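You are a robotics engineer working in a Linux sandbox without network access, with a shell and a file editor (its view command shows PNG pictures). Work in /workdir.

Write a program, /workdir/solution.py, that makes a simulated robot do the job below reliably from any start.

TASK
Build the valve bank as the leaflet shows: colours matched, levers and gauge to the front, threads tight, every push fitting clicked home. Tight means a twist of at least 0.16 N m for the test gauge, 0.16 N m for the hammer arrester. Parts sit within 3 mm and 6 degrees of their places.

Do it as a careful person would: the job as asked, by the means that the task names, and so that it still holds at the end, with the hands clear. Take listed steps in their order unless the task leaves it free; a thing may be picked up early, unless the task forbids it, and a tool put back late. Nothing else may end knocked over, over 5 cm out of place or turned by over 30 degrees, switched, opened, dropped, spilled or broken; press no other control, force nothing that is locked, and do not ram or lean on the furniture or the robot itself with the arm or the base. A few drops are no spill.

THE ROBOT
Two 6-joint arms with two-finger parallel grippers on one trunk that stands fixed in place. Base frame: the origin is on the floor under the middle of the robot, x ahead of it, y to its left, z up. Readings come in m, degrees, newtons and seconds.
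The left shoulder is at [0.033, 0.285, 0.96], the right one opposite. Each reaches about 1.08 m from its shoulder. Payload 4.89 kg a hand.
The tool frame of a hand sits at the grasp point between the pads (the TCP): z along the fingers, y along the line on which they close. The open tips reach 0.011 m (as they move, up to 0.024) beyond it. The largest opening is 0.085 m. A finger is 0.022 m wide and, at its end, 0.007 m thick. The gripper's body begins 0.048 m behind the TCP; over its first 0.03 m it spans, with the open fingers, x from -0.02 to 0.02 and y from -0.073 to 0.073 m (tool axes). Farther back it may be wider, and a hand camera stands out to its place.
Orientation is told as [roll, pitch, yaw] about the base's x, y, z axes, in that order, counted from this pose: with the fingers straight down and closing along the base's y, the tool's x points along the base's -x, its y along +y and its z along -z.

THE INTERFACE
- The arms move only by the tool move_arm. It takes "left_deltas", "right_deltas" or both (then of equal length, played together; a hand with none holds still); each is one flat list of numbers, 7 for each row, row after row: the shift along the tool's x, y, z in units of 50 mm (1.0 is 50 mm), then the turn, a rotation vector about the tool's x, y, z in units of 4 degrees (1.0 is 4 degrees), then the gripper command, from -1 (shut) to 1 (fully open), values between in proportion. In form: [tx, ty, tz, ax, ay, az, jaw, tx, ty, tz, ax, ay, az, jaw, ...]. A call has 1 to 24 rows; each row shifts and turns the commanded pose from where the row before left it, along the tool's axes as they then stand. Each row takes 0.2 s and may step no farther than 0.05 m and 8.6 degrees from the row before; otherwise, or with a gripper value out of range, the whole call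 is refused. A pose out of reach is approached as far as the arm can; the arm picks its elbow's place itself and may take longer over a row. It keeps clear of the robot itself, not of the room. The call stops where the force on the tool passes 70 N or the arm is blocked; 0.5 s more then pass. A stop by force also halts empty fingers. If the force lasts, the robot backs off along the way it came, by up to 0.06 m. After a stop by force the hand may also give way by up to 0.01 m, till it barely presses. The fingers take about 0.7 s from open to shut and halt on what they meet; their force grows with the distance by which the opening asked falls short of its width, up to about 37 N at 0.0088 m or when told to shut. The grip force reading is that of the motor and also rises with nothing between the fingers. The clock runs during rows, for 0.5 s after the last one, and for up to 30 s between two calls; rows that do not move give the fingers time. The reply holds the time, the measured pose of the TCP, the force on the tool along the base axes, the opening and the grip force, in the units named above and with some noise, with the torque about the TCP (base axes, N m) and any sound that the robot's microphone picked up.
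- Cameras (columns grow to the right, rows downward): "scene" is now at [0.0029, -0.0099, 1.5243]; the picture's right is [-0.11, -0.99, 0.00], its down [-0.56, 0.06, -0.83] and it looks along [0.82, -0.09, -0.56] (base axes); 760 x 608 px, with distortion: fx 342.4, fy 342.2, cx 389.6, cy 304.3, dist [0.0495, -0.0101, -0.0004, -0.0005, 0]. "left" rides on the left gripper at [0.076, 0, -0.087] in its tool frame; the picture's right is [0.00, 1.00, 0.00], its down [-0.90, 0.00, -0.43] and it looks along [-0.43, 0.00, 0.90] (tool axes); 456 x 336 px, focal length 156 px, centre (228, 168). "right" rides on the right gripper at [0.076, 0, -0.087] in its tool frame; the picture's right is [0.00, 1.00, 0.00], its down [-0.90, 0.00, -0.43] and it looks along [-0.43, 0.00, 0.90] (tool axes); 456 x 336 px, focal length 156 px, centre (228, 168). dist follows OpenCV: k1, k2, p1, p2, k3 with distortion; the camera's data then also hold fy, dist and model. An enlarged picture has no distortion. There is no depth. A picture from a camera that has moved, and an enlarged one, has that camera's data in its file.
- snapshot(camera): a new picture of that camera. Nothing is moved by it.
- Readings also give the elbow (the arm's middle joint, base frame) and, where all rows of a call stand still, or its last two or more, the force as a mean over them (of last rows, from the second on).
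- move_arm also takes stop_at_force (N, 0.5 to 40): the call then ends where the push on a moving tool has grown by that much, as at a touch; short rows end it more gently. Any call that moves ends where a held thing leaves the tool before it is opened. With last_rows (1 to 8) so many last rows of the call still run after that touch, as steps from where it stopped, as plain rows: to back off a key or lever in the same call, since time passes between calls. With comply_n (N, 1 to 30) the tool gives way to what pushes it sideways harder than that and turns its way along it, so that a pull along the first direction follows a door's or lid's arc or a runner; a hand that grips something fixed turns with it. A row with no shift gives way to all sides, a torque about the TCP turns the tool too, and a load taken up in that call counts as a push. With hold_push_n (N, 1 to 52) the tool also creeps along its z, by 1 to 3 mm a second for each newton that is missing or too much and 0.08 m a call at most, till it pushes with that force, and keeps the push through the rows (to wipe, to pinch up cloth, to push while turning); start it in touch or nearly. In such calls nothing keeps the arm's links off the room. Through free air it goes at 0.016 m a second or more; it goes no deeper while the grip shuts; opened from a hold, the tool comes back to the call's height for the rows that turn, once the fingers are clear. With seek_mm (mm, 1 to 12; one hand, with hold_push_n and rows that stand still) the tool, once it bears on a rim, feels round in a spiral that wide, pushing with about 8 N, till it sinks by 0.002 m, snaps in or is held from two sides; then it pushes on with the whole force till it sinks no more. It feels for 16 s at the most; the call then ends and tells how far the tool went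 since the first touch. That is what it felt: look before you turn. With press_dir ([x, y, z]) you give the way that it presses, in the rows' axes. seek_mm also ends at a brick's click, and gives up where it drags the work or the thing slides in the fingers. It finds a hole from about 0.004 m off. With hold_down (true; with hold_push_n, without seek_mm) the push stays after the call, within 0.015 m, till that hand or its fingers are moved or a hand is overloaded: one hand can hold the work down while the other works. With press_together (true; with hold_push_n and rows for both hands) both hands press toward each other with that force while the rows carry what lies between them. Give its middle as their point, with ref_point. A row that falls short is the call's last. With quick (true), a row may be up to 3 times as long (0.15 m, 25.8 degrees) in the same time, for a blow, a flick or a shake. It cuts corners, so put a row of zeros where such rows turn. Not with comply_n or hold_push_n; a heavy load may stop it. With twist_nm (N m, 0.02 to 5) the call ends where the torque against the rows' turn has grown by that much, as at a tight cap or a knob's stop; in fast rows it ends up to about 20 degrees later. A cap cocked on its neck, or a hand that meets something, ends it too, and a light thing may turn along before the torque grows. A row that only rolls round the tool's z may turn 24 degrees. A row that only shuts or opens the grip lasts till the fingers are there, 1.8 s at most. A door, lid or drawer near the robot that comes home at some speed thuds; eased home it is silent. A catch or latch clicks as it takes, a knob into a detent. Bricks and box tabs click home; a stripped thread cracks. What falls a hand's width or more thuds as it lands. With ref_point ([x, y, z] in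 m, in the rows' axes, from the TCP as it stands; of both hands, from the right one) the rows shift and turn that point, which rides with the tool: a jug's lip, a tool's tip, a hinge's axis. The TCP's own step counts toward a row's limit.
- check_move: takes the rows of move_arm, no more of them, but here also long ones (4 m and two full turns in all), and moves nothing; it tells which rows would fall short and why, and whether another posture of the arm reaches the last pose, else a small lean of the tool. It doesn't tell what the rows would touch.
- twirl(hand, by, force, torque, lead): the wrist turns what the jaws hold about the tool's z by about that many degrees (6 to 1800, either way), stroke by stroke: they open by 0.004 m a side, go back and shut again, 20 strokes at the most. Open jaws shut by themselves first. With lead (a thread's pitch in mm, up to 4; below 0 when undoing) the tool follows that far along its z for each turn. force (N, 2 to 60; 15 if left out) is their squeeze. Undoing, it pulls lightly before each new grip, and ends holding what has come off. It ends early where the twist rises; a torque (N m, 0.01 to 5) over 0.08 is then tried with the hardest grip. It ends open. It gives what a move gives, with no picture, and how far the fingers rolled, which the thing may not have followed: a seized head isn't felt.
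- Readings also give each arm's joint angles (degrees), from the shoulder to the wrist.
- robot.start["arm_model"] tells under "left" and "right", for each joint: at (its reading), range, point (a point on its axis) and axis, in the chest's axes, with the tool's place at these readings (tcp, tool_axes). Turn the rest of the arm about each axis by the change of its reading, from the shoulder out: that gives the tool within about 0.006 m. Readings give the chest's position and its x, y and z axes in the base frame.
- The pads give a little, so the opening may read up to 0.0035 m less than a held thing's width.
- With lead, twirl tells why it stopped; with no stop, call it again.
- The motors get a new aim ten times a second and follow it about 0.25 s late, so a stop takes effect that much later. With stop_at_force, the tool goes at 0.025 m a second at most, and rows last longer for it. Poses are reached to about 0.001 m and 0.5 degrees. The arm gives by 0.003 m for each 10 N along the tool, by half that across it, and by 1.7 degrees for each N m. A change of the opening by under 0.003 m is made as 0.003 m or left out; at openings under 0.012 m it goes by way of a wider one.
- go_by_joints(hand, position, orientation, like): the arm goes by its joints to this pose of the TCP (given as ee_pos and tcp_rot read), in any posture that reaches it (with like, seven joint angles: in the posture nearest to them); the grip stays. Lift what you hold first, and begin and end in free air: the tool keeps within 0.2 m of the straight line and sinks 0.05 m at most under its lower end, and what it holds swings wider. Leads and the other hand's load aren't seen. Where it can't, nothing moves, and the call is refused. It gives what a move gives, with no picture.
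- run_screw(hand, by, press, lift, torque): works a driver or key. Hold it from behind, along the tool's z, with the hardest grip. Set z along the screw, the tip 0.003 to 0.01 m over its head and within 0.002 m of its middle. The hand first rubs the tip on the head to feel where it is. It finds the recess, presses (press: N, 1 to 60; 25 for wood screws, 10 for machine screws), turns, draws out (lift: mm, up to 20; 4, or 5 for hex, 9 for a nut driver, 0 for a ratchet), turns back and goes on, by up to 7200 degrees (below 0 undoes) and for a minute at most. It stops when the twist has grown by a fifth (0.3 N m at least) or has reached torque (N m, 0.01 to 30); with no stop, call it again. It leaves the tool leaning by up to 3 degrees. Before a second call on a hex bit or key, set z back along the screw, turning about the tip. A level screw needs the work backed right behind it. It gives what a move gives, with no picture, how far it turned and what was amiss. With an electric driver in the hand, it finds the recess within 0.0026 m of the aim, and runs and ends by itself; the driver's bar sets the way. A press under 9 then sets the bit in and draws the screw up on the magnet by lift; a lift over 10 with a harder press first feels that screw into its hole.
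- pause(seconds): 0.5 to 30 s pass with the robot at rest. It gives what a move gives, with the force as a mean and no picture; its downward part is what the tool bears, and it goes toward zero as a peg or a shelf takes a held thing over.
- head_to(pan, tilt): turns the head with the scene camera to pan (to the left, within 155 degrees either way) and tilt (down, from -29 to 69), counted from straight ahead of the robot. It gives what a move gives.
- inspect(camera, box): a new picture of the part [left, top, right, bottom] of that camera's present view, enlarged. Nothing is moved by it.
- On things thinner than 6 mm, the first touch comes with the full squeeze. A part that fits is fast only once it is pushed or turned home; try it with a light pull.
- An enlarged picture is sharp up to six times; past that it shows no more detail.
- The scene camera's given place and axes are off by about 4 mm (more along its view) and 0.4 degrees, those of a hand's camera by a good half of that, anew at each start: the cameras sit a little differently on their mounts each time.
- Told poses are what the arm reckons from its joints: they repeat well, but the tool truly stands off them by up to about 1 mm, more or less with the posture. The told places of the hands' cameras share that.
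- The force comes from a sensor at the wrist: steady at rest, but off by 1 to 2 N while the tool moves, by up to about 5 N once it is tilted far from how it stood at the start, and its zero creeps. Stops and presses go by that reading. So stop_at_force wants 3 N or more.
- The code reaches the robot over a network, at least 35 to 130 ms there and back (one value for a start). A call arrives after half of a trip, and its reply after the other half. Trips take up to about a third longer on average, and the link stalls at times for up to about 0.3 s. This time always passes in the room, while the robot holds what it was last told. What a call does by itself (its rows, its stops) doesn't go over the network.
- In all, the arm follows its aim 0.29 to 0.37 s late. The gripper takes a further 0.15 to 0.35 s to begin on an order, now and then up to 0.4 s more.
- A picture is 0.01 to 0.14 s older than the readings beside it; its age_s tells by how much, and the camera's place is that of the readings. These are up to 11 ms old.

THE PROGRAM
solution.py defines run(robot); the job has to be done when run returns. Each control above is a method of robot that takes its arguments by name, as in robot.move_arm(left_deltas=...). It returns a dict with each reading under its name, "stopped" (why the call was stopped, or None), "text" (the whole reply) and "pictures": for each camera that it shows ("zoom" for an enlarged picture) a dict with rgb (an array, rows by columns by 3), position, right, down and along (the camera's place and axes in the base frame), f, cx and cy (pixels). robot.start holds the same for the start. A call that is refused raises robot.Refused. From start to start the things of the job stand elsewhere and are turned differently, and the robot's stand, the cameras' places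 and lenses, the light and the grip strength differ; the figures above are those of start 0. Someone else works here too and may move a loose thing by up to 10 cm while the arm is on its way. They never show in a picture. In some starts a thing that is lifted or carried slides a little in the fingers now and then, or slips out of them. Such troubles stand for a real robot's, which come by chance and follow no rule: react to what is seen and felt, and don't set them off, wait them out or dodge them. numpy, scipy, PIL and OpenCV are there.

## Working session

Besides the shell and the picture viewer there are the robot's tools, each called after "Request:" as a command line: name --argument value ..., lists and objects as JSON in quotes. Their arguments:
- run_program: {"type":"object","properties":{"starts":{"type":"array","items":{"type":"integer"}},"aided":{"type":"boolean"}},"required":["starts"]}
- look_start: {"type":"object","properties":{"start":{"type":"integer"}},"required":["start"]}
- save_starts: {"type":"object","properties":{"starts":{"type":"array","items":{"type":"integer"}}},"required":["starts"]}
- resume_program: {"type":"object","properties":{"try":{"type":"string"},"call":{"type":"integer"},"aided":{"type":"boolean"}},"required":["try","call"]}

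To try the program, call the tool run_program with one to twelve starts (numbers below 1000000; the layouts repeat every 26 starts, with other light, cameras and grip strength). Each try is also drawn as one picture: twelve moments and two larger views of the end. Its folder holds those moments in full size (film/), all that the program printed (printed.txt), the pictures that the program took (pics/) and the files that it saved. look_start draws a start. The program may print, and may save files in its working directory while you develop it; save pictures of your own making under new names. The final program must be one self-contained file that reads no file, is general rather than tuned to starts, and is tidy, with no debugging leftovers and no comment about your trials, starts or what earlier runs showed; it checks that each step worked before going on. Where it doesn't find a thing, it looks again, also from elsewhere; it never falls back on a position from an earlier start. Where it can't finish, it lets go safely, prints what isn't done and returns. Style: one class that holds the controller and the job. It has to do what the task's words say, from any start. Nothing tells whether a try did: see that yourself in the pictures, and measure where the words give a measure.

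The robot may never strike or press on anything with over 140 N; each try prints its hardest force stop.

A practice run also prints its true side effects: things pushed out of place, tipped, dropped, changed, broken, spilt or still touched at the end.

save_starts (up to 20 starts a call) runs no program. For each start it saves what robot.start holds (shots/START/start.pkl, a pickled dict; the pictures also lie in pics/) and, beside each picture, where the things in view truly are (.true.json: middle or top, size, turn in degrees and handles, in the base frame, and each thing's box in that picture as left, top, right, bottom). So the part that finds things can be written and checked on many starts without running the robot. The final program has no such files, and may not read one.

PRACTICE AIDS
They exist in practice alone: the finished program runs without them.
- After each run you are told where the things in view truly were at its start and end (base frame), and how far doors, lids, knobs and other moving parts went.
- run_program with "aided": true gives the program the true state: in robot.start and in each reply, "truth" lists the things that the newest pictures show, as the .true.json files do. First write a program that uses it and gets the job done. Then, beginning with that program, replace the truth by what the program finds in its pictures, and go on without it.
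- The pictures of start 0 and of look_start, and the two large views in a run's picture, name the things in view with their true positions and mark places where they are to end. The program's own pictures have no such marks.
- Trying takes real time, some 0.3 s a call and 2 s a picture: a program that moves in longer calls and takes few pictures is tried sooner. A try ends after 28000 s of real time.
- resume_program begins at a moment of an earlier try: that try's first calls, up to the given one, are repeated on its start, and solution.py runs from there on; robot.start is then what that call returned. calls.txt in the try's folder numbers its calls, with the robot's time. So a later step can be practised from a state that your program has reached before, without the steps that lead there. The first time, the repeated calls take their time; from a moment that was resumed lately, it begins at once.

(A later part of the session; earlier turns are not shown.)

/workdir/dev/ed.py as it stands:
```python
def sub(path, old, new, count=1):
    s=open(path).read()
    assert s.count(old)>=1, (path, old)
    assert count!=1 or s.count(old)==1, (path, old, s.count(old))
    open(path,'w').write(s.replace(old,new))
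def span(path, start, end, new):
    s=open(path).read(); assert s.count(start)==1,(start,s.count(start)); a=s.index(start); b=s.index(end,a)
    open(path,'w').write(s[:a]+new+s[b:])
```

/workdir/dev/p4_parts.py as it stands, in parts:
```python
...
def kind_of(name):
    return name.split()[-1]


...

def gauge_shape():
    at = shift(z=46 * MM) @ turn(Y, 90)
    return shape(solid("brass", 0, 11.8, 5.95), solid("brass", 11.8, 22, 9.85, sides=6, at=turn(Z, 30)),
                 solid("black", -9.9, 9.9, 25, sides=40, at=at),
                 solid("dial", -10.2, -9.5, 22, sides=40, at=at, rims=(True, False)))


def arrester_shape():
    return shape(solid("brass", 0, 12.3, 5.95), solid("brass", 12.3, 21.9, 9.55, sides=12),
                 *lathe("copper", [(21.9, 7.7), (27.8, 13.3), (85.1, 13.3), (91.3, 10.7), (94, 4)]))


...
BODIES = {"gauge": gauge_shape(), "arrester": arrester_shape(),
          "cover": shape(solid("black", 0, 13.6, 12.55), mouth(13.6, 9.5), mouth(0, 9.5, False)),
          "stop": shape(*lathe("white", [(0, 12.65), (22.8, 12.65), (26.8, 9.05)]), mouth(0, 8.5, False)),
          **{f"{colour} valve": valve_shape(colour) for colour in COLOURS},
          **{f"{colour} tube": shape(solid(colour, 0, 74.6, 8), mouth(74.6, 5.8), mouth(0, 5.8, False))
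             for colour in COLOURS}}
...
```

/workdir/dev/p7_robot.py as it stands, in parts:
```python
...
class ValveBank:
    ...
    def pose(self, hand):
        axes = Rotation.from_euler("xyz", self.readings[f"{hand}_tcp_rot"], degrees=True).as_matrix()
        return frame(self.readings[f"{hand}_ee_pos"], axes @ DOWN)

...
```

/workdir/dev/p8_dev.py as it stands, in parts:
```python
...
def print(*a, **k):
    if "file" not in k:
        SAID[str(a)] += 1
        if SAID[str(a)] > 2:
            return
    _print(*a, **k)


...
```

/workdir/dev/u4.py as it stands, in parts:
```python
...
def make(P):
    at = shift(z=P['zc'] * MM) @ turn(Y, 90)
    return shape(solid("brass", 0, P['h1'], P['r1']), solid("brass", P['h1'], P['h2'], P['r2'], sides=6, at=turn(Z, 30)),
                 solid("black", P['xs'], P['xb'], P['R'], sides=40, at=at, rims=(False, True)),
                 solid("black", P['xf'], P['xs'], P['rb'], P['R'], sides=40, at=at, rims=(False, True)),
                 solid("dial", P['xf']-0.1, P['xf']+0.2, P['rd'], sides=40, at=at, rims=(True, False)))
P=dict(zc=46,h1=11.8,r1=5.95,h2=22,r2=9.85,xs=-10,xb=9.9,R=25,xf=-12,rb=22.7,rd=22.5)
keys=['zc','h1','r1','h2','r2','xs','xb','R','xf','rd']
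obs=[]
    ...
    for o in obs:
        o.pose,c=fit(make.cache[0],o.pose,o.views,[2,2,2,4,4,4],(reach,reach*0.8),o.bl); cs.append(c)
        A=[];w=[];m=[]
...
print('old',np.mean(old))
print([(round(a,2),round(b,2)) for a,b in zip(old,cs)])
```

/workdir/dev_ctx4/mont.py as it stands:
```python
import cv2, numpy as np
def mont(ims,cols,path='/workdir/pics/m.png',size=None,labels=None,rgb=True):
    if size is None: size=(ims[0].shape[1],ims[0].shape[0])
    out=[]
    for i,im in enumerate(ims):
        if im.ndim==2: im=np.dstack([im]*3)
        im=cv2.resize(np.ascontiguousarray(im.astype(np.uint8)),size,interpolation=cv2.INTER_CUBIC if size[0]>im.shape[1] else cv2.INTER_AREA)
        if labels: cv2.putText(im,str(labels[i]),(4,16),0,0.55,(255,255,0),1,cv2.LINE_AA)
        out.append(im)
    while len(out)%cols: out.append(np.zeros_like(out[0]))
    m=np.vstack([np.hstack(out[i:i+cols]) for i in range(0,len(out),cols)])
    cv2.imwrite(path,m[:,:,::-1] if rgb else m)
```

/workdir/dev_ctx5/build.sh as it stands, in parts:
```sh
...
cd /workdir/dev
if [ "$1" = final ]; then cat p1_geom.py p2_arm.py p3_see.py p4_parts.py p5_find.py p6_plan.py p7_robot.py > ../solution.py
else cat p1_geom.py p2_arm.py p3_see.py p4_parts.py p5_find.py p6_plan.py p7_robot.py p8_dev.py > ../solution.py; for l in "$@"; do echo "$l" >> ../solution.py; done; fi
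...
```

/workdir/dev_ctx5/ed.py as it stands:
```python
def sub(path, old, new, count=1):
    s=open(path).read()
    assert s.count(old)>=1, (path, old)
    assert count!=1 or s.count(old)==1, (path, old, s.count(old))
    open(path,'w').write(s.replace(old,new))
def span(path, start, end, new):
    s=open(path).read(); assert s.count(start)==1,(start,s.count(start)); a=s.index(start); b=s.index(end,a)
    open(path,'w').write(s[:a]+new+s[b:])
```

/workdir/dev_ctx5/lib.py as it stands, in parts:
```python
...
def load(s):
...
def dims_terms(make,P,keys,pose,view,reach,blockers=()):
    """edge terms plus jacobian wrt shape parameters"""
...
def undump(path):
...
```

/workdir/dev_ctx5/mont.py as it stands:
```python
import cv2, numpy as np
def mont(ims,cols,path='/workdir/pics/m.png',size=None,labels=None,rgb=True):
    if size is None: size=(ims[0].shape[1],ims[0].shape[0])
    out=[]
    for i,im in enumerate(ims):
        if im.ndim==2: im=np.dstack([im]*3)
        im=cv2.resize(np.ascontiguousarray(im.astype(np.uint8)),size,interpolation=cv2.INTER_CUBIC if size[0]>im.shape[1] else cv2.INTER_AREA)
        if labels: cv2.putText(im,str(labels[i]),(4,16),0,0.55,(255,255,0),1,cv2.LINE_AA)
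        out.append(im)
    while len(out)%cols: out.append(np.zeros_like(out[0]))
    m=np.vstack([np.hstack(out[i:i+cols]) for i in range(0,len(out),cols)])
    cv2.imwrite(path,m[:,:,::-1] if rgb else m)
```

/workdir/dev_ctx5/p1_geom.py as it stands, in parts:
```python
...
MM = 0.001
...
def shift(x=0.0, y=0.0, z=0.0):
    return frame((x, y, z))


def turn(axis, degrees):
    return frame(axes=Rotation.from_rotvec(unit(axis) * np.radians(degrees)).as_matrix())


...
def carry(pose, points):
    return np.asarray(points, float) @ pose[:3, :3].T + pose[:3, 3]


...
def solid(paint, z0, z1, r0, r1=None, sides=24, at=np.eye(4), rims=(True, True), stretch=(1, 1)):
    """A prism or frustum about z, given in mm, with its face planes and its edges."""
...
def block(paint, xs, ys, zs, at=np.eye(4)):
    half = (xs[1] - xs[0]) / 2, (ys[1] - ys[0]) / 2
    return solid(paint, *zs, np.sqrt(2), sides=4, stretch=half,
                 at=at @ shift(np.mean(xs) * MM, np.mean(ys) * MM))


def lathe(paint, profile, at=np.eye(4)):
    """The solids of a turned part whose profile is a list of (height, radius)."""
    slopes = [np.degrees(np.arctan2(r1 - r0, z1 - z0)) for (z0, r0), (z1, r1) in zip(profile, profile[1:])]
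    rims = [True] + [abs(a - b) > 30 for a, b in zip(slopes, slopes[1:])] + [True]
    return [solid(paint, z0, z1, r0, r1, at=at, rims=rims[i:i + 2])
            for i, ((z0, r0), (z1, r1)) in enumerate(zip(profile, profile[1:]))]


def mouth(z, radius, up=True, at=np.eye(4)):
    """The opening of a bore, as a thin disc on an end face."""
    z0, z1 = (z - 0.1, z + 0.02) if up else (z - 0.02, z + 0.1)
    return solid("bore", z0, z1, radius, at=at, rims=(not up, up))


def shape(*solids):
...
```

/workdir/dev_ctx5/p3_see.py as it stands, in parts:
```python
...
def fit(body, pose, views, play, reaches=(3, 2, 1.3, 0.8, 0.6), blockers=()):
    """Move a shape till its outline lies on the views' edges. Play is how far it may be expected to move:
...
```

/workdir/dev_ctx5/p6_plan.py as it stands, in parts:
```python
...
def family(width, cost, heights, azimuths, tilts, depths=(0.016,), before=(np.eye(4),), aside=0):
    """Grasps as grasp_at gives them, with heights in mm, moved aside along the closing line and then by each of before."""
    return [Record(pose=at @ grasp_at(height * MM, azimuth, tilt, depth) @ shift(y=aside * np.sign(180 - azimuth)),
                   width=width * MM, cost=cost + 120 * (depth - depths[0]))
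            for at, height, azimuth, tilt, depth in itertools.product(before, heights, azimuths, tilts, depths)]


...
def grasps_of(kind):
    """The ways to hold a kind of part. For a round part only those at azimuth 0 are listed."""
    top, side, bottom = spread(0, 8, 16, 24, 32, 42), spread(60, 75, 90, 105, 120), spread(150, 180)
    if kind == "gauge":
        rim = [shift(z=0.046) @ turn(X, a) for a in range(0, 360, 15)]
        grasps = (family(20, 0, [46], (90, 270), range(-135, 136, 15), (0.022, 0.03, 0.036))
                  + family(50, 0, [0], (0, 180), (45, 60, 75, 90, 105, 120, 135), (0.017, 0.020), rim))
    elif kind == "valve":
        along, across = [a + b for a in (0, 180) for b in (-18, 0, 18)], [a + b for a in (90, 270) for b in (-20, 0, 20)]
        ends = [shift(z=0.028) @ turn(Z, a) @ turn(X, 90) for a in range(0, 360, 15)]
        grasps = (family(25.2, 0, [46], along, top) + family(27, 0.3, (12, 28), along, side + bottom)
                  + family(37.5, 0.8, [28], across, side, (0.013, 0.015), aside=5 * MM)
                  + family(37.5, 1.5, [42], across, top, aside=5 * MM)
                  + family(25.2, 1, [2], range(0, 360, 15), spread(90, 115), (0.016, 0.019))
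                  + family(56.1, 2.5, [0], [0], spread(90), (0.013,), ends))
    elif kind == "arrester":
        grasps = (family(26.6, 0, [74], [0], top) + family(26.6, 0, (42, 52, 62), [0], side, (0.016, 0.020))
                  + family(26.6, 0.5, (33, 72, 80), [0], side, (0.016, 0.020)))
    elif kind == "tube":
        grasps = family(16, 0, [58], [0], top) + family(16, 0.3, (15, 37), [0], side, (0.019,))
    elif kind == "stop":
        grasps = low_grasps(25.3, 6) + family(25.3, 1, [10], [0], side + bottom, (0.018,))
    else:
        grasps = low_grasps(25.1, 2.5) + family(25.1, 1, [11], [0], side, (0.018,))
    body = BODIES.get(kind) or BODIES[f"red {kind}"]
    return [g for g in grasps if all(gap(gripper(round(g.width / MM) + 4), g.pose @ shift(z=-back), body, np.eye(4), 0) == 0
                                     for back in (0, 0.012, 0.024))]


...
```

View /workdir/pics/m.png

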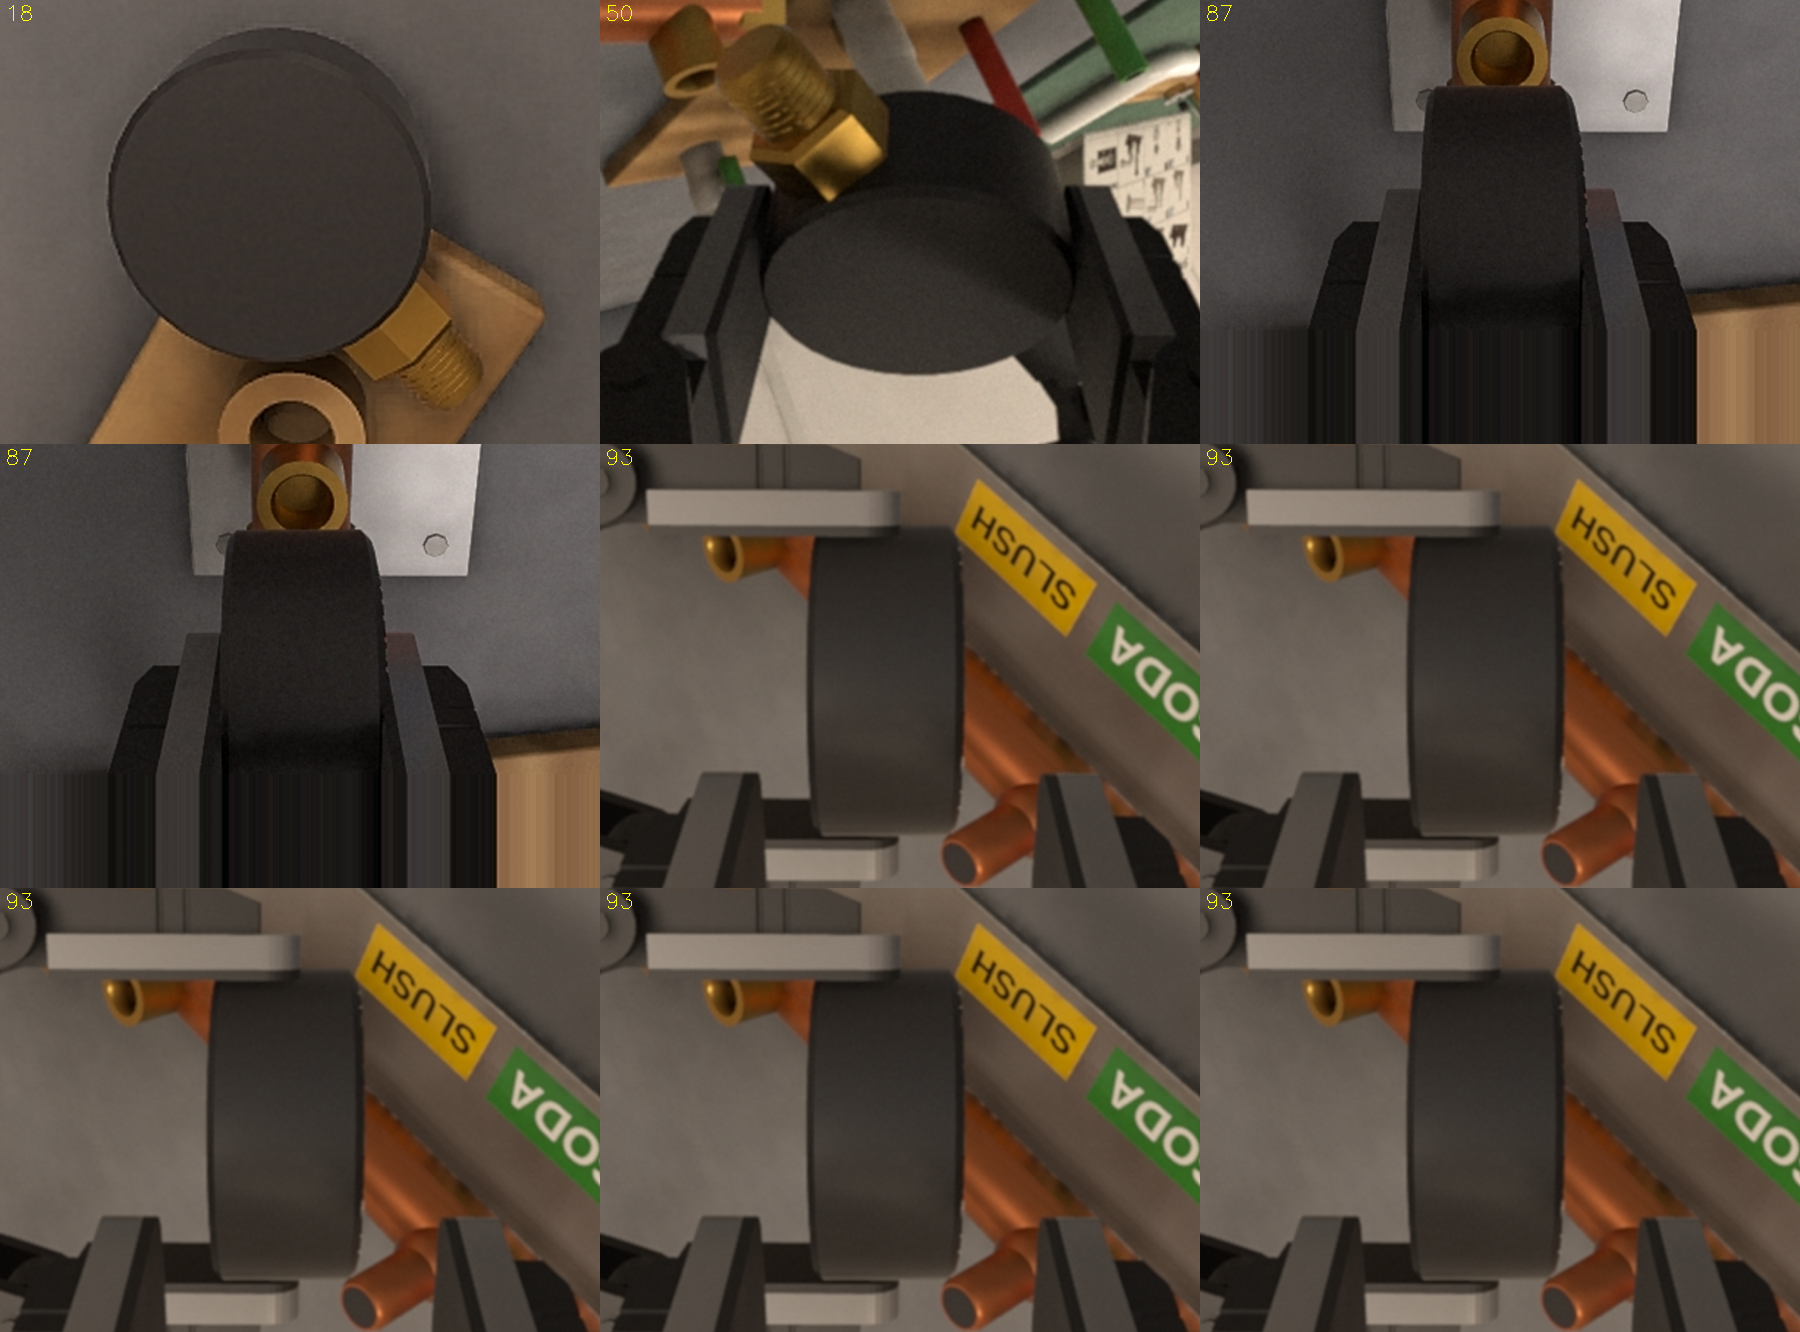

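```bash
cd /workdir/dev; cp p1_geom.py /tmp/p1_old.py; cat > /tmp/e.py <<'EOF'
from ed import *
span('p1_geom.py','def lathe(','def mouth(','''def lathe(paint, profile, at=np.eye(4), sides=24, crease=30):
    """The solids of a turned part whose profile is a list of (height, radius).
    Where the profile bends by less than crease, a rim shows only against the background."""
    pieces = list(zip(profile, profile[1:]))
    bends = np.abs(np.diff([90] + [np.degrees(np.arctan2(r1 - r0, z1 - z0)) for (z0, r0), (z1, r1) in pieces] + [-90]))
    solids = [solid(paint, z0, z1, r0, r1, sides, at, rims=(i == 0, True)) for i, ((z0, r0), (z1, r1)) in enumerate(pieces)]
    for lower, upper in zip(solids, solids[1:]):
        lower.face2[-sides:] = upper.normals[:sides]
    for i, piece in enumerate(solids):
        piece.sharp[sides:] = np.repeat(bends[i:i + 2] > crease, sides)
    return solids


''')
sub('u4.py','''                 solid("black", P['xs'], P['xb'], P['R'], sides=40, at=at, rims=(False, True)),
                 solid("black", P['xf'], P['xs'], P['rb'], P['R'], sides=40, at=at, rims=(False, True)),
''','''                 *lathe("black", [(P['xf'],P['R']-P['c1']),(P['xf']+P['c2'],P['R']),(P['xb']-P['c2'],P['R']),(P['xb'],P['R']-P['c1'])], at, 40, 60),
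''')
sub('u4.py',"xs=-10,xb=9.9,R=25,xf=-12,","c1=1.3,c2=1.3,xb=11,R=25,xf=-11,")
sub('u4.py',"'xs','xb'","'c1','c2','xb'")
sub('u4.py',"(reach,reach*0.8),o.bl)","(reach*1.3,reach),o.bl)")
sub('u4.py',"print([(round(a,2),round(b,2)) for a,b in zip(old,cs)])","print(np.sort(old).round(2)[:12],np.sort(cs).round(2)[:12],cs[-1])")
EOF
PYTHONPATH=. python3 /tmp/e.py; python3 u4.py 2>&1 | sed 's/np.float64//g'
```

```text
60
0.94 {'zc': 45.68, 'h1': 11.76, 'r1': 6.01, 'h2': 21.86, 'r2': 9.75, 'c1': 1.53, 'c2': 1.47, 'xb': 11.22, 'R': 24.92, 'xf': -10.76, 'rd': 22.71}
0.937 {'zc': 45.62, 'h1': 11.79, 'r1': 6.03, 'h2': 21.84, 'r2': 9.75, 'c1': 1.61, 'c2': 1.5, 'xb': 11.28, 'R': 24.91, 'xf': -10.71, 'rd': 22.73}
0.916 {'zc': 45.59, 'h1': 11.81, 'r1': 6.05, 'h2': 21.83, 'r2': 9.77, 'c1': 1.65, 'c2': 1.49, 'xb': 11.27, 'R': 24.91, 'xf': -10.75, 'rd': 22.71}
0.891 {'zc': 45.58, 'h1': 11.84, 'r1': 6.06, 'h2': 21.83, 'r2': 9.78, 'c1': 1.7, 'c2': 1.47, 'xb': 11.26, 'R': 24.91, 'xf': -10.78, 'rd': 22.69}
0.865 {'zc': 45.56, 'h1': 11.85, 'r1': 6.07, 'h2': 21.81, 'r2': 9.79, 'c1': 1.72, 'c2': 1.43, 'xb': 11.23, 'R': 24.91, 'xf': -10.81, 'rd': 22.67}
0.833 {'zc': 45.55, 'h1': 11.89, 'r1': 6.08, 'h2': 21.8, 'r2': 9.8, 'c1': 1.68, 'c2': 1.37, 'xb': 11.16, 'R': 24.91, 'xf': -10.87, 'rd': 22.65}
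0.837 {'zc': 45.53, 'h1': 11.91, 'r1': 6.08, 'h2': 21.78, 'r2': 9.81, 'c1': 1.66, 'c2': 1.32, 'xb': 11.09, 'R': 24.9, 'xf': -10.94, 'rd': 22.64}
0.84 {'zc': 45.51, 'h1': 11.94, 'r1': 6.07, 'h2': 21.75, 'r2': 9.81, 'c1': 1.66, 'c2': 1.29, 'xb': 11.04, 'R': 24.9, 'xf': -10.99, 'rd': 22.63}
old 0.7248283914216306
[0.3  0.58 0.6  0.61 0.61 0.64 0.64 0.64 0.64 0.64 0.65 0.66] [0.7  0.76 0.77 0.77 0.78 0.78 0.78 0.79 0.79 0.79 0.79 0.79] 0.9381622758687391
```

```bash
cd /workdir/dev; cat > /tmp/e.py <<'EOF'
from ed import *
span('p4_parts.py','def gauge_shape','def arrester_shape','''def gauge_shape():
    at = shift(z=45.5 * MM) @ turn(Y, 90)
    return shape(solid("brass", 0, 11.9, 6.05), solid("brass", 11.9, 21.8, 9.8, sides=6, at=turn(Z, 30)),
                 *lathe("black", [(-11, 23.3), (-9.6, 24.95), (9.6, 24.95), (11, 23.3)], at, 40, crease=60),
                 solid("dial", -11.1, -10.8, 22.6, sides=40, at=at, rims=(True, False)))


''')
sub('p6_plan.py','family(20, 0, [46], (90, 270)','family(22, 0, [45.5], (90, 270)')
sub('p6_plan.py','rim = [shift(z=0.046)','rim = [shift(z=0.0455)')
EOF
PYTHONPATH=. python3 /tmp/e.py; cat > u6.py <<'EOF'
from lib import *
import glob,collections
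OLD={}
exec(open('/tmp/p1_old.py').read()+open('/workdir/dev_ctx5/p2_arm.py').read()+open('/workdir/dev_ctx5/p4_parts.py').read(),OLD)
R=collections.defaultdict(list)
for p in sorted(glob.glob('/workdir/runs/027_start1[01][136789]/dbg/*_*.pkl'))[::3]:
    d=pickle.load(open(p,'rb'))
    if len(d['views'])!=2 or not d['things']: continue
    D=undump(p)
    for t in D.things:
        k=kind_of(t.name)
        if k in ('cover','tube'): continue
        bl=[q for q in D.known+D.things if q is not t and 0.005<np.linalg.norm(q.pose[:3,3]-t.pose[:3,3])<0.25]
        R[k,p[-8:-4]].append([fit(b,t.pose,D.views,[2,2,2,4,4,4],(1.3,1,.8),bl)[1] for b in (OLD['BODIES'][t.name],BODIES[t.name])])
for k,v in sorted(R.items()): print(k,len(v),np.mean(v,0),np.min(v,0))
EOF
python3 u6.py
```

```text
('arrester', '_pre') 1 [0.685  0.7681] [0.685  0.7681]
('arrester', 'find') 7 [0.7464 0.7485] [0.702  0.7154]
('arrester', 'heck') 1 [0.7357 0.7938] [0.7357 0.7938]
('arrester', 'held') 7 [0.7711 0.7713] [0.5978 0.6576]
('gauge', 'find') 1 [0.7769 0.8027] [0.7769 0.8027]
('gauge', 'heck') 1 [0.623  0.8635] [0.623  0.8635]
('gauge', 'held') 6 [0.7212 0.8381] [0.6605 0.7883]
('stop', 'find') 43 [0.8416 0.8101] [0.7328 0.6864]
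('stop', 'heck') 9 [0.8031 0.7914] [0.6654 0.7106]
('stop', 'held') 5 [0.7366 0.7534] [0.6897 0.6974]
('valve', 'find') 23 [0.7837 0.7798] [0.6837 0.6754]
('valve', 'heck') 13 [0.7611 0.7563] [0.6626 0.6591]
('valve', 'held') 11 [0.6543 0.6544] [0.5329 0.5352]
```

```bash
cd /workdir/dev; cat > u7.py <<'EOF'
from lib import *
import glob
kind=sys.argv[1]
if kind=='stop':
    def make(P): return shape(*lathe("white", [(0, P['r0']), (P['h1'], P['r1']), (P['h2'], P['r2'])],crease=CR), mouth(0, 8.5, False))
    P=dict(r0=12.65,h1=22.8,r1=12.65,h2=26.8,r2=9.05)
elif kind=='valve':
    def make(P):
        return shape(*lathe("grey", [(0, P['r0']-P['c']),(P['c'], P['r0']), (P['h1'], P['r0']), (P['h2'], P['r1']), (P['H']-P['h2'], P['r1']), (P['H']-P['h1'], P['r0']), (P['H']-P['c'], P['r0']),(P['H'], P['r0']-P['c'])],crease=CR),
                 mouth(P['H'], P['rb']), mouth(0, P['rb'], False),
                 solid("grey", 12, P['x1'], P['rs'], at=shift(z=28 * MM) @ turn(Y, -90), rims=(False, False)),
                 block('red', (-P['x2'], -P['x1']), (-P['w'], P['w']), (P['z0'], P['z1'])))
    P=dict(r0=12.6,c=0.8,h1=17.7,h2=22,r1=13.6,H=56.1,rb=9.5,x1=17.7,x2=23.7,rs=6,w=4.6,z0=14.6,z1=49.5)
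elif kind=='arrester':
    def make(P): return shape(solid("brass", 0, P['h0'], P['r0']), solid("brass", P['h0'], P['h1'], P['rh'], sides=12),
                 *lathe("copper", [(P['h1'], P['r1']), (P['h2'], P['R']), (P['h3'], P['R']), (P['h4'], P['r4']), (P['h5'], P['r5'])],crease=CR))
    P=dict(h0=12.3,r0=5.95,h1=21.9,rh=9.55,r1=7.7,h2=27.8,R=13.3,h3=85.1,h4=91.3,r4=10.7,h5=94,r5=4)
CR=float(sys.argv[2]); keys=list(P); obs=[]
for p in sorted(glob.glob('/workdir/runs/027_start*/dbg/*_*.pkl'))[::{'arrester':1}.get(kind,3)]:
    if not p.endswith(('find.pkl','held.pkl')): continue
    d=pickle.load(open(p,'rb'))
    if len(d['views'])!=2 or not any(kind_of(n)==kind for n,_ in d['things']): continue
    D=undump(p); t=[t for t in D.things if kind_of(t.name)==kind][0]
    obs.append(Record(p=p,name=t.name,views=D.views,pose=t.pose,bl=[k for k in D.known+D.things if k is not t and 0.005<np.linalg.norm(k.pose[:3,3]-t.pose[:3,3])<0.25]))
    if len(obs)>70: break
old=[fit(BODIES[o.name],o.pose,o.views,[2,2,2,4,4,4],(1.04,.8),o.bl)[1] for o in obs]
for it,reach in enumerate((1.5,1.2,1,0.8,0.8,0.8)):
    make.cache=[make(P)]+[make({**P,k:P[k]+0.01}) for k in keys]
    H=np.eye(len(keys))*20.0; g=np.zeros(len(keys)); cs=[]
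    for o in obs:
        o.pose,c=fit(make.cache[0],o.pose,o.views,[2,2,2,4,4,4],(reach*1.3,reach),o.bl); cs.append(c)
        A=[];w=[];m=[]
        piv=carry(o.pose,make.cache[0].middle)
        for v in o.views:
            t,J=dims_terms(make,P,keys,o.pose,v,reach*MM,o.bl)
            if t is None: continue
            A.append(np.hstack([t.slope*MM,np.cross(t.points-piv,t.slope)*0.017,J])); w.append(t.weight); m.append(t.miss)
        if not A: continue
        A=np.vstack(A);w=np.concatenate(w);m=np.concatenate(m)
        N=A.T*w@A; b=A.T@(w*m); K=N[6:,:6]@np.linalg.inv(N[:6,:6]+np.eye(6)*0.1)
        H+=N[6:,6:]-K@N[:6,6:]; g+=b[6:]-K@b[:6]
    for k,x in zip(keys,np.linalg.solve(H,g)): P[k]+=x
print(kind,CR,len(obs),'old',round(np.mean(old),3),round(np.min(old),2),'new',round(np.mean(cs),3),round(np.min(cs),2),{k:round(float(P[k]),2) for k in keys})
EOF
(python3 u7.py stop 30; python3 u7.py stop 60;  python3 u7.py arrester 30; python3 u7.py arrester 60) & (python3 u7.py valve 30; python3 u7.py valve 60); wait
```

```text
stop 30.0 61 old 0.813 0.69 new 0.815 0.67 {'r0': 12.57, 'h1': 22.88, 'r1': 12.65, 'h2': 26.97, 'r2': 9.08}
valve 30.0 39 old 0.741 0.61 new 0.782 0.62 {'r0': 12.62, 'c': 0.0, 'h1': 16.4, 'h2': 22.16, 'r1': 13.63, 'H': 56.26, 'rb': 9.41, 'x1': 17.85, 'x2': 23.42, 'rs': 5.95, 'w': 4.95, 'z0': 14.91, 'z1': 49.21}
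stop 60.0 61 old 0.813 0.69 new 0.92 0.67 {'r0': 12.59, 'h1': 22.87, 'r1': 12.61, 'h2': 27.0, 'r2': 8.99}
valve 60.0 39 old 0.741 0.61 new 0.774 0.63 {'r0': 12.64, 'c': 0.24, 'h1': 16.62, 'h2': 22.21, 'r1': 13.62, 'H': 56.35, 'rb': 9.39, 'x1': 17.86, 'x2': 23.4, 'rs': 5.94, 'w': 4.95, 'z0': 14.97, 'z1': 49.27}
arrester 30.0 49 old 0.76 0.61 new 0.78 0.66 {'h0': 12.07, 'r0': 6.05, 'h1': 21.37, 'rh': 9.48, 'r1': 7.69, 'h2': 27.34, 'R': 13.35, 'h3': 84.22, 'h4': 90.65, 'r4': 10.9, 'h5': 93.32, 'r5': 3.6}
arrester 60.0 49 old 0.76 0.61 new 0.787 0.65 {'h0': 12.1, 'r0': 6.05, 'h1': 21.48, 'rh': 9.5, 'r1': 7.74, 'h2': 27.32, 'R': 13.35, 'h3': 84.52, 'h4': 91.07, 'r4': 10.63, 'h5': 93.29, 'r5': 3.59}
```

```bash
cd /workdir/dev && ls && wc -l p*.py && cat build.sh && cat p1*.py p2*.py
```

```text
base0.py
build.sh
crude.py
e1.py
ed.py
lg.sh
lib.py
mont.py
p1_geom.py
p2_arm.py
p3_see.py
p4_parts.py
p5_find.py
p6_plan.py
p7_robot.py
p8_dev.py
shapefit.py
sheet.py
show.py
t1.py
t10.py
t11.py
t11b.py
t12.py
t13.py
t14.py
t15.py
t16.py
t17.py
t18.py
t19.py
t2.py
t20.py
t21.py
t2b.py
t3.py
t4.py
t5.py
t6.py
t7.py
t8.py
t9.py
u1.py
u2.py
u3.py
u4.py
u5.py
u6.py
u7.py
x1.txt
x2.txt
xp.py
   196 p1_geom.py
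   106 p2_arm.py
   169 p3_see.py
    92 p4_parts.py
   296 p5_find.py
   321 p6_plan.py
   581 p7_robot.py
   307 p8_dev.py
  2068 total
#!/bin/bash
# usage: build.sh [final] ["extra python line" ...]
cd /workdir/dev
if [ "$1" = final ]; then cat p1_geom.py p2_arm.py p3_see.py p4_parts.py p5_find.py p6_plan.py p7_robot.py > ../solution.py
else cat p1_geom.py p2_arm.py p3_see.py p4_parts.py p5_find.py p6_plan.py p7_robot.py p8_dev.py > ../solution.py; for l in "$@"; do echo "$l" >> ../solution.py; done; fi
python3 -m py_compile ../solution.py && wc -l ../solution.py
import functools
import heapq
import itertools
from collections import Counter
from types import SimpleNamespace as Record

import cv2
import numpy as np
from scipy.spatial.transform import Rotation

MM = 0.001
X, Y, Z = np.eye(3)


# ---------------------------------------------------------------- frames

def unit(v):
    v = np.asarray(v, float)
    return v / np.maximum(np.linalg.norm(v, axis=-1, keepdims=True), 1e-12)


def dot(a, b):
    return (a * b).sum(-1)


def frame(origin=(0, 0, 0), axes=np.eye(3)):
    """A 4 x 4 pose from its origin and the matrix of its axes."""
    pose = np.eye(4)
    pose[:3, :3], pose[:3, 3] = axes, origin
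    return pose


def shift(x=0.0, y=0.0, z=0.0):
    return frame((x, y, z))


def turn(axis, degrees):
    return frame(axes=Rotation.from_rotvec(unit(axis) * np.radians(degrees)).as_matrix())


def nudge(step):
    """The pose of a shift (m) and a rotation vector (radians)."""
    return frame(step[:3], cv2.Rodrigues(np.array(step[3:6], float))[0])


def inverse(pose):
    return frame(-pose[:3, :3].T @ pose[:3, 3], pose[:3, :3].T)


def carry(pose, points):
    return np.asarray(points, float) @ pose[:3, :3].T + pose[:3, 3]


def aimed(origin, z, x):
    """The pose whose z axis is given and whose x axis is as near as can be to x."""
    z = unit(z)
    y = unit(np.cross(z, x))
    return frame(origin, np.column_stack([np.cross(y, z), y, z]))


def heading(degrees):
    return np.array([np.cos(np.radians(degrees)), np.sin(np.radians(degrees)), 0.0])


def angle(a, b):
    return np.degrees(np.arccos(np.clip(unit(a) @ unit(b), -1, 1)))


def rotation_between(a, b):
    """Rotation vector, in a's axes and in degrees, that turns pose a to pose b."""
    return Rotation.from_matrix(a[:3, :3].T @ b[:3, :3]).as_rotvec(degrees=True)


def blend(a, b, share):
    """The pose that lies a share of the way from pose a to pose b."""
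    spin = np.radians(rotation_between(a, b)) * share
    return frame(a[:3, 3] * (1 - share) + b[:3, 3] * share, a[:3, :3]) @ nudge([0, 0, 0, *spin])


def differ(a, b, distance, degrees):
    """Whether two poses are farther apart than a distance or an angle."""
    return np.linalg.norm(a[:3, 3] - b[:3, 3]) > distance or np.linalg.norm(rotation_between(a, b)) > degrees


# ---------------------------------------------------------------- shapes made of convex solids

def solid(paint, z0, z1, r0, r1=None, sides=24, at=np.eye(4), rims=(True, True), stretch=(1, 1)):
    """A prism or frustum about z, given in mm, with its face planes and its edges."""
    turns = (np.arange(sides) + 0.5) * 2 * np.pi / sides
    ring = np.column_stack([np.cos(turns) * stretch[0], np.sin(turns) * stretch[1]])
    low = carry(at, np.column_stack([ring * r0, np.full(sides, z0)]) * MM)
    high = carry(at, np.column_stack([ring * (r0 if r1 is None else r1), np.full(sides, z1)]) * MM)
    low_next, high_next = np.roll(low, -1, 0), np.roll(high, -1, 0)
    flanks = unit(np.cross(low_next - low, high - low))
    up = np.tile(at[:3, 2], (sides, 1))
    normals = np.vstack([flanks, -up[:1], up[:1]])
    corners = np.vstack([low, high])
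    return Record(paint=paint, corners=corners, normals=normals, middle=corners.mean(0),
                  radius=np.linalg.norm(corners - corners.mean(0), axis=1).max(),
                  offsets=(normals * np.vstack([low, low[:1], high[:1]])).sum(1),
                  a=np.vstack([low, low, high]), b=np.vstack([high, low_next, high_next]),
                  face1=np.vstack([flanks] * 3), face2=np.vstack([np.roll(flanks, 1, 0), -up, up]),
                  sharp=np.repeat([sides <= 6, *rims], sides),
                  usable=np.repeat([True, *rims], sides))


def block(paint, xs, ys, zs, at=np.eye(4)):
    half = (xs[1] - xs[0]) / 2, (ys[1] - ys[0]) / 2
    return solid(paint, *zs, np.sqrt(2), sides=4, stretch=half,
                 at=at @ shift(np.mean(xs) * MM, np.mean(ys) * MM))


def lathe(paint, profile, at=np.eye(4), sides=24, crease=30):
    """The solids of a turned part whose profile is a list of (height, radius).
    Where the profile bends by less than crease, a rim shows only against the background."""
    pieces = list(zip(profile, profile[1:]))
    bends = np.abs(np.diff([90] + [np.degrees(np.arctan2(r1 - r0, z1 - z0)) for (z0, r0), (z1, r1) in pieces] + [-90]))
    solids = [solid(paint, z0, z1, r0, r1, sides, at, rims=(i == 0, True)) for i, ((z0, r0), (z1, r1)) in enumerate(pieces)]
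    for lower, upper in zip(solids, solids[1:]):
        lower.face2[-sides:] = upper.normals[:sides]
    for i, piece in enumerate(solids):
        piece.sharp[sides:] = np.repeat(bends[i:i + 2] > crease, sides)
    return solids


def mouth(z, radius, up=True, at=np.eye(4)):
    """The opening of a bore, as a thin disc on an end face."""
    z0, z1 = (z - 0.1, z + 0.02) if up else (z - 0.02, z + 0.1)
    return solid("bore", z0, z1, radius, at=at, rims=(not up, up))


def shape(*solids):
    merged = {key: np.concatenate([getattr(s, key) for s in solids])
              for key in ("corners", "a", "b", "face1", "face2", "sharp", "usable")}
    lengths = np.linalg.norm(merged["b"] - merged["a"], axis=1)
    beads = [np.linspace(a, b, 2 + int(n / (7 * MM))) for a, b, n in zip(merged["a"], merged["b"], lengths)]
    beads = np.vstack(beads + [s.middle for s in solids])
    beads = beads[np.unique(np.round(beads / (3 * MM)), axis=0, return_index=True)[1]]
    low, high = merged["corners"].min(0), merged["corners"].max(0)
    return Record(solids=solids, beads=beads, middle=(low + high) / 2, half=(high - low) / 2, **merged,
                  normals=np.vstack([s.normals for s in solids]), offsets=np.concatenate([s.offsets for s in solids]),
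                  first_planes=np.cumsum([0] + [len(s.offsets) for s in solids[:-1]]))


def placed(name, body, pose):
    return Record(name=name, body=body, pose=pose)


def middle_of(thing):
    return carry(thing.pose, thing.body.middle)


def hides(body, points, eye):
    """Which points a shape hides from an eye, all in the shape's frame."""
    hidden = np.zeros(len(points), bool)
    ways = unit(eye - points)
    for s in body.solids:
        near = np.flatnonzero(np.linalg.norm(np.cross(ways, s.middle - eye), axis=1) < s.radius)
        if len(near):
            room = s.offsets - 0.15 * MM - points[near] @ s.normals.T
            rate = (eye - points[near]) @ s.normals.T
            cut = room / np.where(np.abs(rate) < 1e-12, 1e-12, rate)
            hidden[near] |= np.where(rate < 0, cut, 0).max(1) < np.where(rate >= 0, cut, 1).min(1)
    return hidden


def outline(body, eye, spacing):
    """Points on the edges that show from an eye, and the edge of each."""
    front1 = (body.face1 * (eye - body.a)).sum(1) > 0
    front2 = (body.face2 * (eye - body.a)).sum(1) > 0
    edges = np.flatnonzero(body.usable & ((front1 != front2) | (body.sharp & front1)))
    counts = np.maximum(1, np.round(np.linalg.norm(body.b - body.a, axis=1)[edges] / spacing)).astype(int)
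    edge = np.repeat(edges, counts)
    along = (np.arange(len(edge)) - np.repeat(np.cumsum(counts) - counts, counts) + 0.5) / np.repeat(counts, counts)
    points = body.a[edge] + (body.b - body.a)[edge] * along[:, None]
    seen = ~hides(body, points, eye)
    return points[seen], edge[seen]


def clearance(body, points):
    """For each point its distance from the shape (a lower bound; negative inside)."""
    return np.maximum.reduceat(points @ body.normals.T - body.offsets, body.first_planes, axis=1).min(1)


def gap(first, first_pose, second, second_pose, enough=0.03):
    """About how far two placed shapes are apart, up to a distance that is enough."""
    least = enough
    relative = inverse(first_pose) @ second_pose
    apart = np.abs(carry(relative, second.middle) - first.middle) - first.half - np.abs(relative[:3, :3]) @ second.half
    if apart.max() > enough:
        return enough
    for body, points in ((first, carry(relative, second.beads)), (second, carry(inverse(relative), first.beads))):
        points = points[(np.abs(points - body.middle) < body.half + least).all(1)]
        if len(points):
            least = min(least, clearance(body, points).min())
    return least


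# ---------------------------------------------------------------- the arms

HANDS = ("left", "right")
SIDE = {"left": 1, "right": -1}
DOWN = np.diag([-1.0, 1.0, -1.0])
UPPER_ARM, FOREARM, SIDESTEP, WRIST_LINK, HAND_LENGTH = 0.425, 0.392, 0.134, 0.100, 0.242
FULL_OPENING = 0.085


def other(hand):
    return "right" if hand == "left" else "left"


def shoulder(hand):
    return np.array([0.06, 0.42 * SIDE[hand], 0.96])


def posture(hand, pose):
    """The elbow-up posture for a tool pose, or for each of many. Its slack is how far (degrees) it is from any limit."""
    side, x, z = SIDE[hand], pose[..., :3, 0], pose[..., :3, 2]
    knuckle = pose[..., :3, 3] - HAND_LENGTH * z
    dx, dy, _ = (knuckle - shoulder(hand)).T
    pan = (np.arctan2(dy, dx) + side * np.arcsin(np.minimum(1, SIDESTEP / np.hypot(dx, dy))))[..., None]
    ahead, across = np.cos(pan) * X + np.sin(pan) * Y, np.cos(pan) * Y - np.sin(pan) * X
    link = unit(dot(z, ahead)[..., None] * Z - z[..., 2:] * ahead)
    wrist = knuckle - WRIST_LINK * link + side * SIDESTEP * across
    out, up = dot(wrist - shoulder(hand), ahead), wrist[..., 2] - shoulder(hand)[2]
    bend = np.arccos(np.clip((out ** 2 + up ** 2 - UPPER_ARM ** 2 - FOREARM ** 2) / (2 * UPPER_ARM * FOREARM), -1, 1))
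    lean = np.arctan2(out, up) - np.arctan2(FOREARM * np.sin(bend), UPPER_ARM + FOREARM * np.cos(bend))
    elbow = shoulder(hand) + UPPER_ARM * (np.sin(lean)[..., None] * ahead + np.cos(lean)[..., None] * Z)
    roll = np.degrees(np.arctan2(-side * dot(link, pose[..., :3, 1]), -dot(link, x)))
    fold, bend = np.degrees(lean + bend + np.arctan2(link[..., 2], dot(link, ahead))), np.degrees(bend)
    slack = np.min([bend - 14, 150 - bend, 172 - abs(roll), fold + 20, 205 - fold,
                    70 - abs(np.degrees(np.arcsin(np.clip(dot(z, across), -1, 1))))], axis=0)
    return Record(slack=slack, roll=roll, link=link, elbow=elbow, wrist=wrist, knuckle=knuckle,
                  hub=knuckle - WRIST_LINK * link)


def rolled(hand, origin, z, roll):
    """The tool pose with this place and direction at which the last joint reads roll."""
    pose = aimed(origin, z, np.cross(z, [0.3, 0.9, 0.1]))
    return aimed(origin, z, -posture(hand, pose).link) @ turn(Z, -SIDE[hand] * roll)


def route(hand, start, goal, pace=0.04, swing=7.5):
    """Tool poses in a straight line to a goal, rolling the way that the last joint allows."""
    rolls = posture(hand, start).roll, posture(hand, goal).roll
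    count = max(1, np.linalg.norm(goal[:3, 3] - start[:3, 3]) / pace)
    while True:
        shares = np.linspace(0, 1, int(np.ceil(count)) + 1)
        poses = [rolled(hand, start[:3, 3] * (1 - s) + goal[:3, 3] * s, start[:3, 2] * (1 - s) + goal[:3, 2] * s,
                        rolls[0] * (1 - s) + rolls[1] * s) for s in shares]
        widest = max(np.linalg.norm(rotation_between(a, b)) for a, b in zip(poses, poses[1:]))
        if widest <= swing:
            return poses[1:]
        count = max(count + 1, count * widest / swing)


def line(start, goal, pace=0.04, swing=7.5):
    """Tool poses in a straight line to a goal that is turned only a little."""
    way, spin = np.linalg.norm(goal[:3, 3] - start[:3, 3]), np.linalg.norm(rotation_between(start, goal))
    count = int(np.ceil(max(1, way / pace, spin / swing)))
    return [blend(start, goal, share) for share in np.linspace(0, 1, count + 1)[1:]]


def tip_reach(opening):
    """How far the fingertips reach beyond the TCP at an opening."""
    return np.sqrt(0.0575 ** 2 - (opening / 2 - 0.0057) ** 2) - 0.033


@functools.lru_cache(maxsize=None)
def gripper(opening_mm):
    """The shape of a hand, in its tool frame."""
    half, tip = opening_mm / 2, tip_reach(opening_mm * MM) / MM

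    def link(start, end, width, at):
        span = np.subtract(end, start)
        at = at @ aimed((0, start[0] * MM, start[1] * MM), (0, *span), X)
        return block("black", (-width, width), (-6, 6), (-5, np.hypot(*span) + 5), at)

    solids = [block("black", (-20, 20), (-24, 24), (-70, -49)), block("black", (-22, 22), (-42, 42), (-96, -64)),
              solid("black", -200, -94, 39, sides=12), block("black", (-52, -26), (-17, 17), (-124, -84)),
              block("camera", (62, 100), (-17, 17), (-118, -80)), block("camera", (30, 64), (-6, 6), (-126, -104))]
    for at in (np.eye(4), turn(Z, 180)):
        joint, knuckle = (half + 7.5, tip - 44.5), (half + 25.5, tip - 51)
        crank = (55 + opening_mm / 12, -63.5 - opening_mm * 0.28)
        solids += [block("pad", (-11, 11), (half, half + 7), (tip - 37.5, tip), at),
                   block("black", (-8, 8), (half + 7, half + 12.5), (tip - 42, tip - 5), at),
                   link((13.2, -77.5), joint, 19, at), link(joint, knuckle, 14, at), link(crank, knuckle, 14, at)]
    return shape(*solids)


def arm_spheres(hand, pose):
    """Middles and radii of spheres that cover the forearm and the wrist."""
    arm = posture(hand, pose)
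    chain = [arm.elbow, arm.wrist, arm.hub, arm.knuckle, pose[:3, 3] - 0.16 * pose[:3, 2]]
    middles = [a + (b - a) * s for a, b, n in zip(chain, chain[1:], (6, 2, 2, 2)) for s in np.arange(n) / n]
    return np.array(middles + chain[-1:]), np.array([0.06] * 10 + [0.05, 0.045, 0.04])


def grasp_at(height, azimuth, tilt, depth=0.012):
    """A tool pose in a part's frame. The pads close across the part's axis at this height, the
    hand coming from above (tilt 0) or from the side (tilt 90) and pointing along the azimuth."""
    return shift(z=height) @ turn(Z, azimuth) @ turn(Y, -tilt) @ frame(axes=DOWN) @ shift(z=-depth)
```

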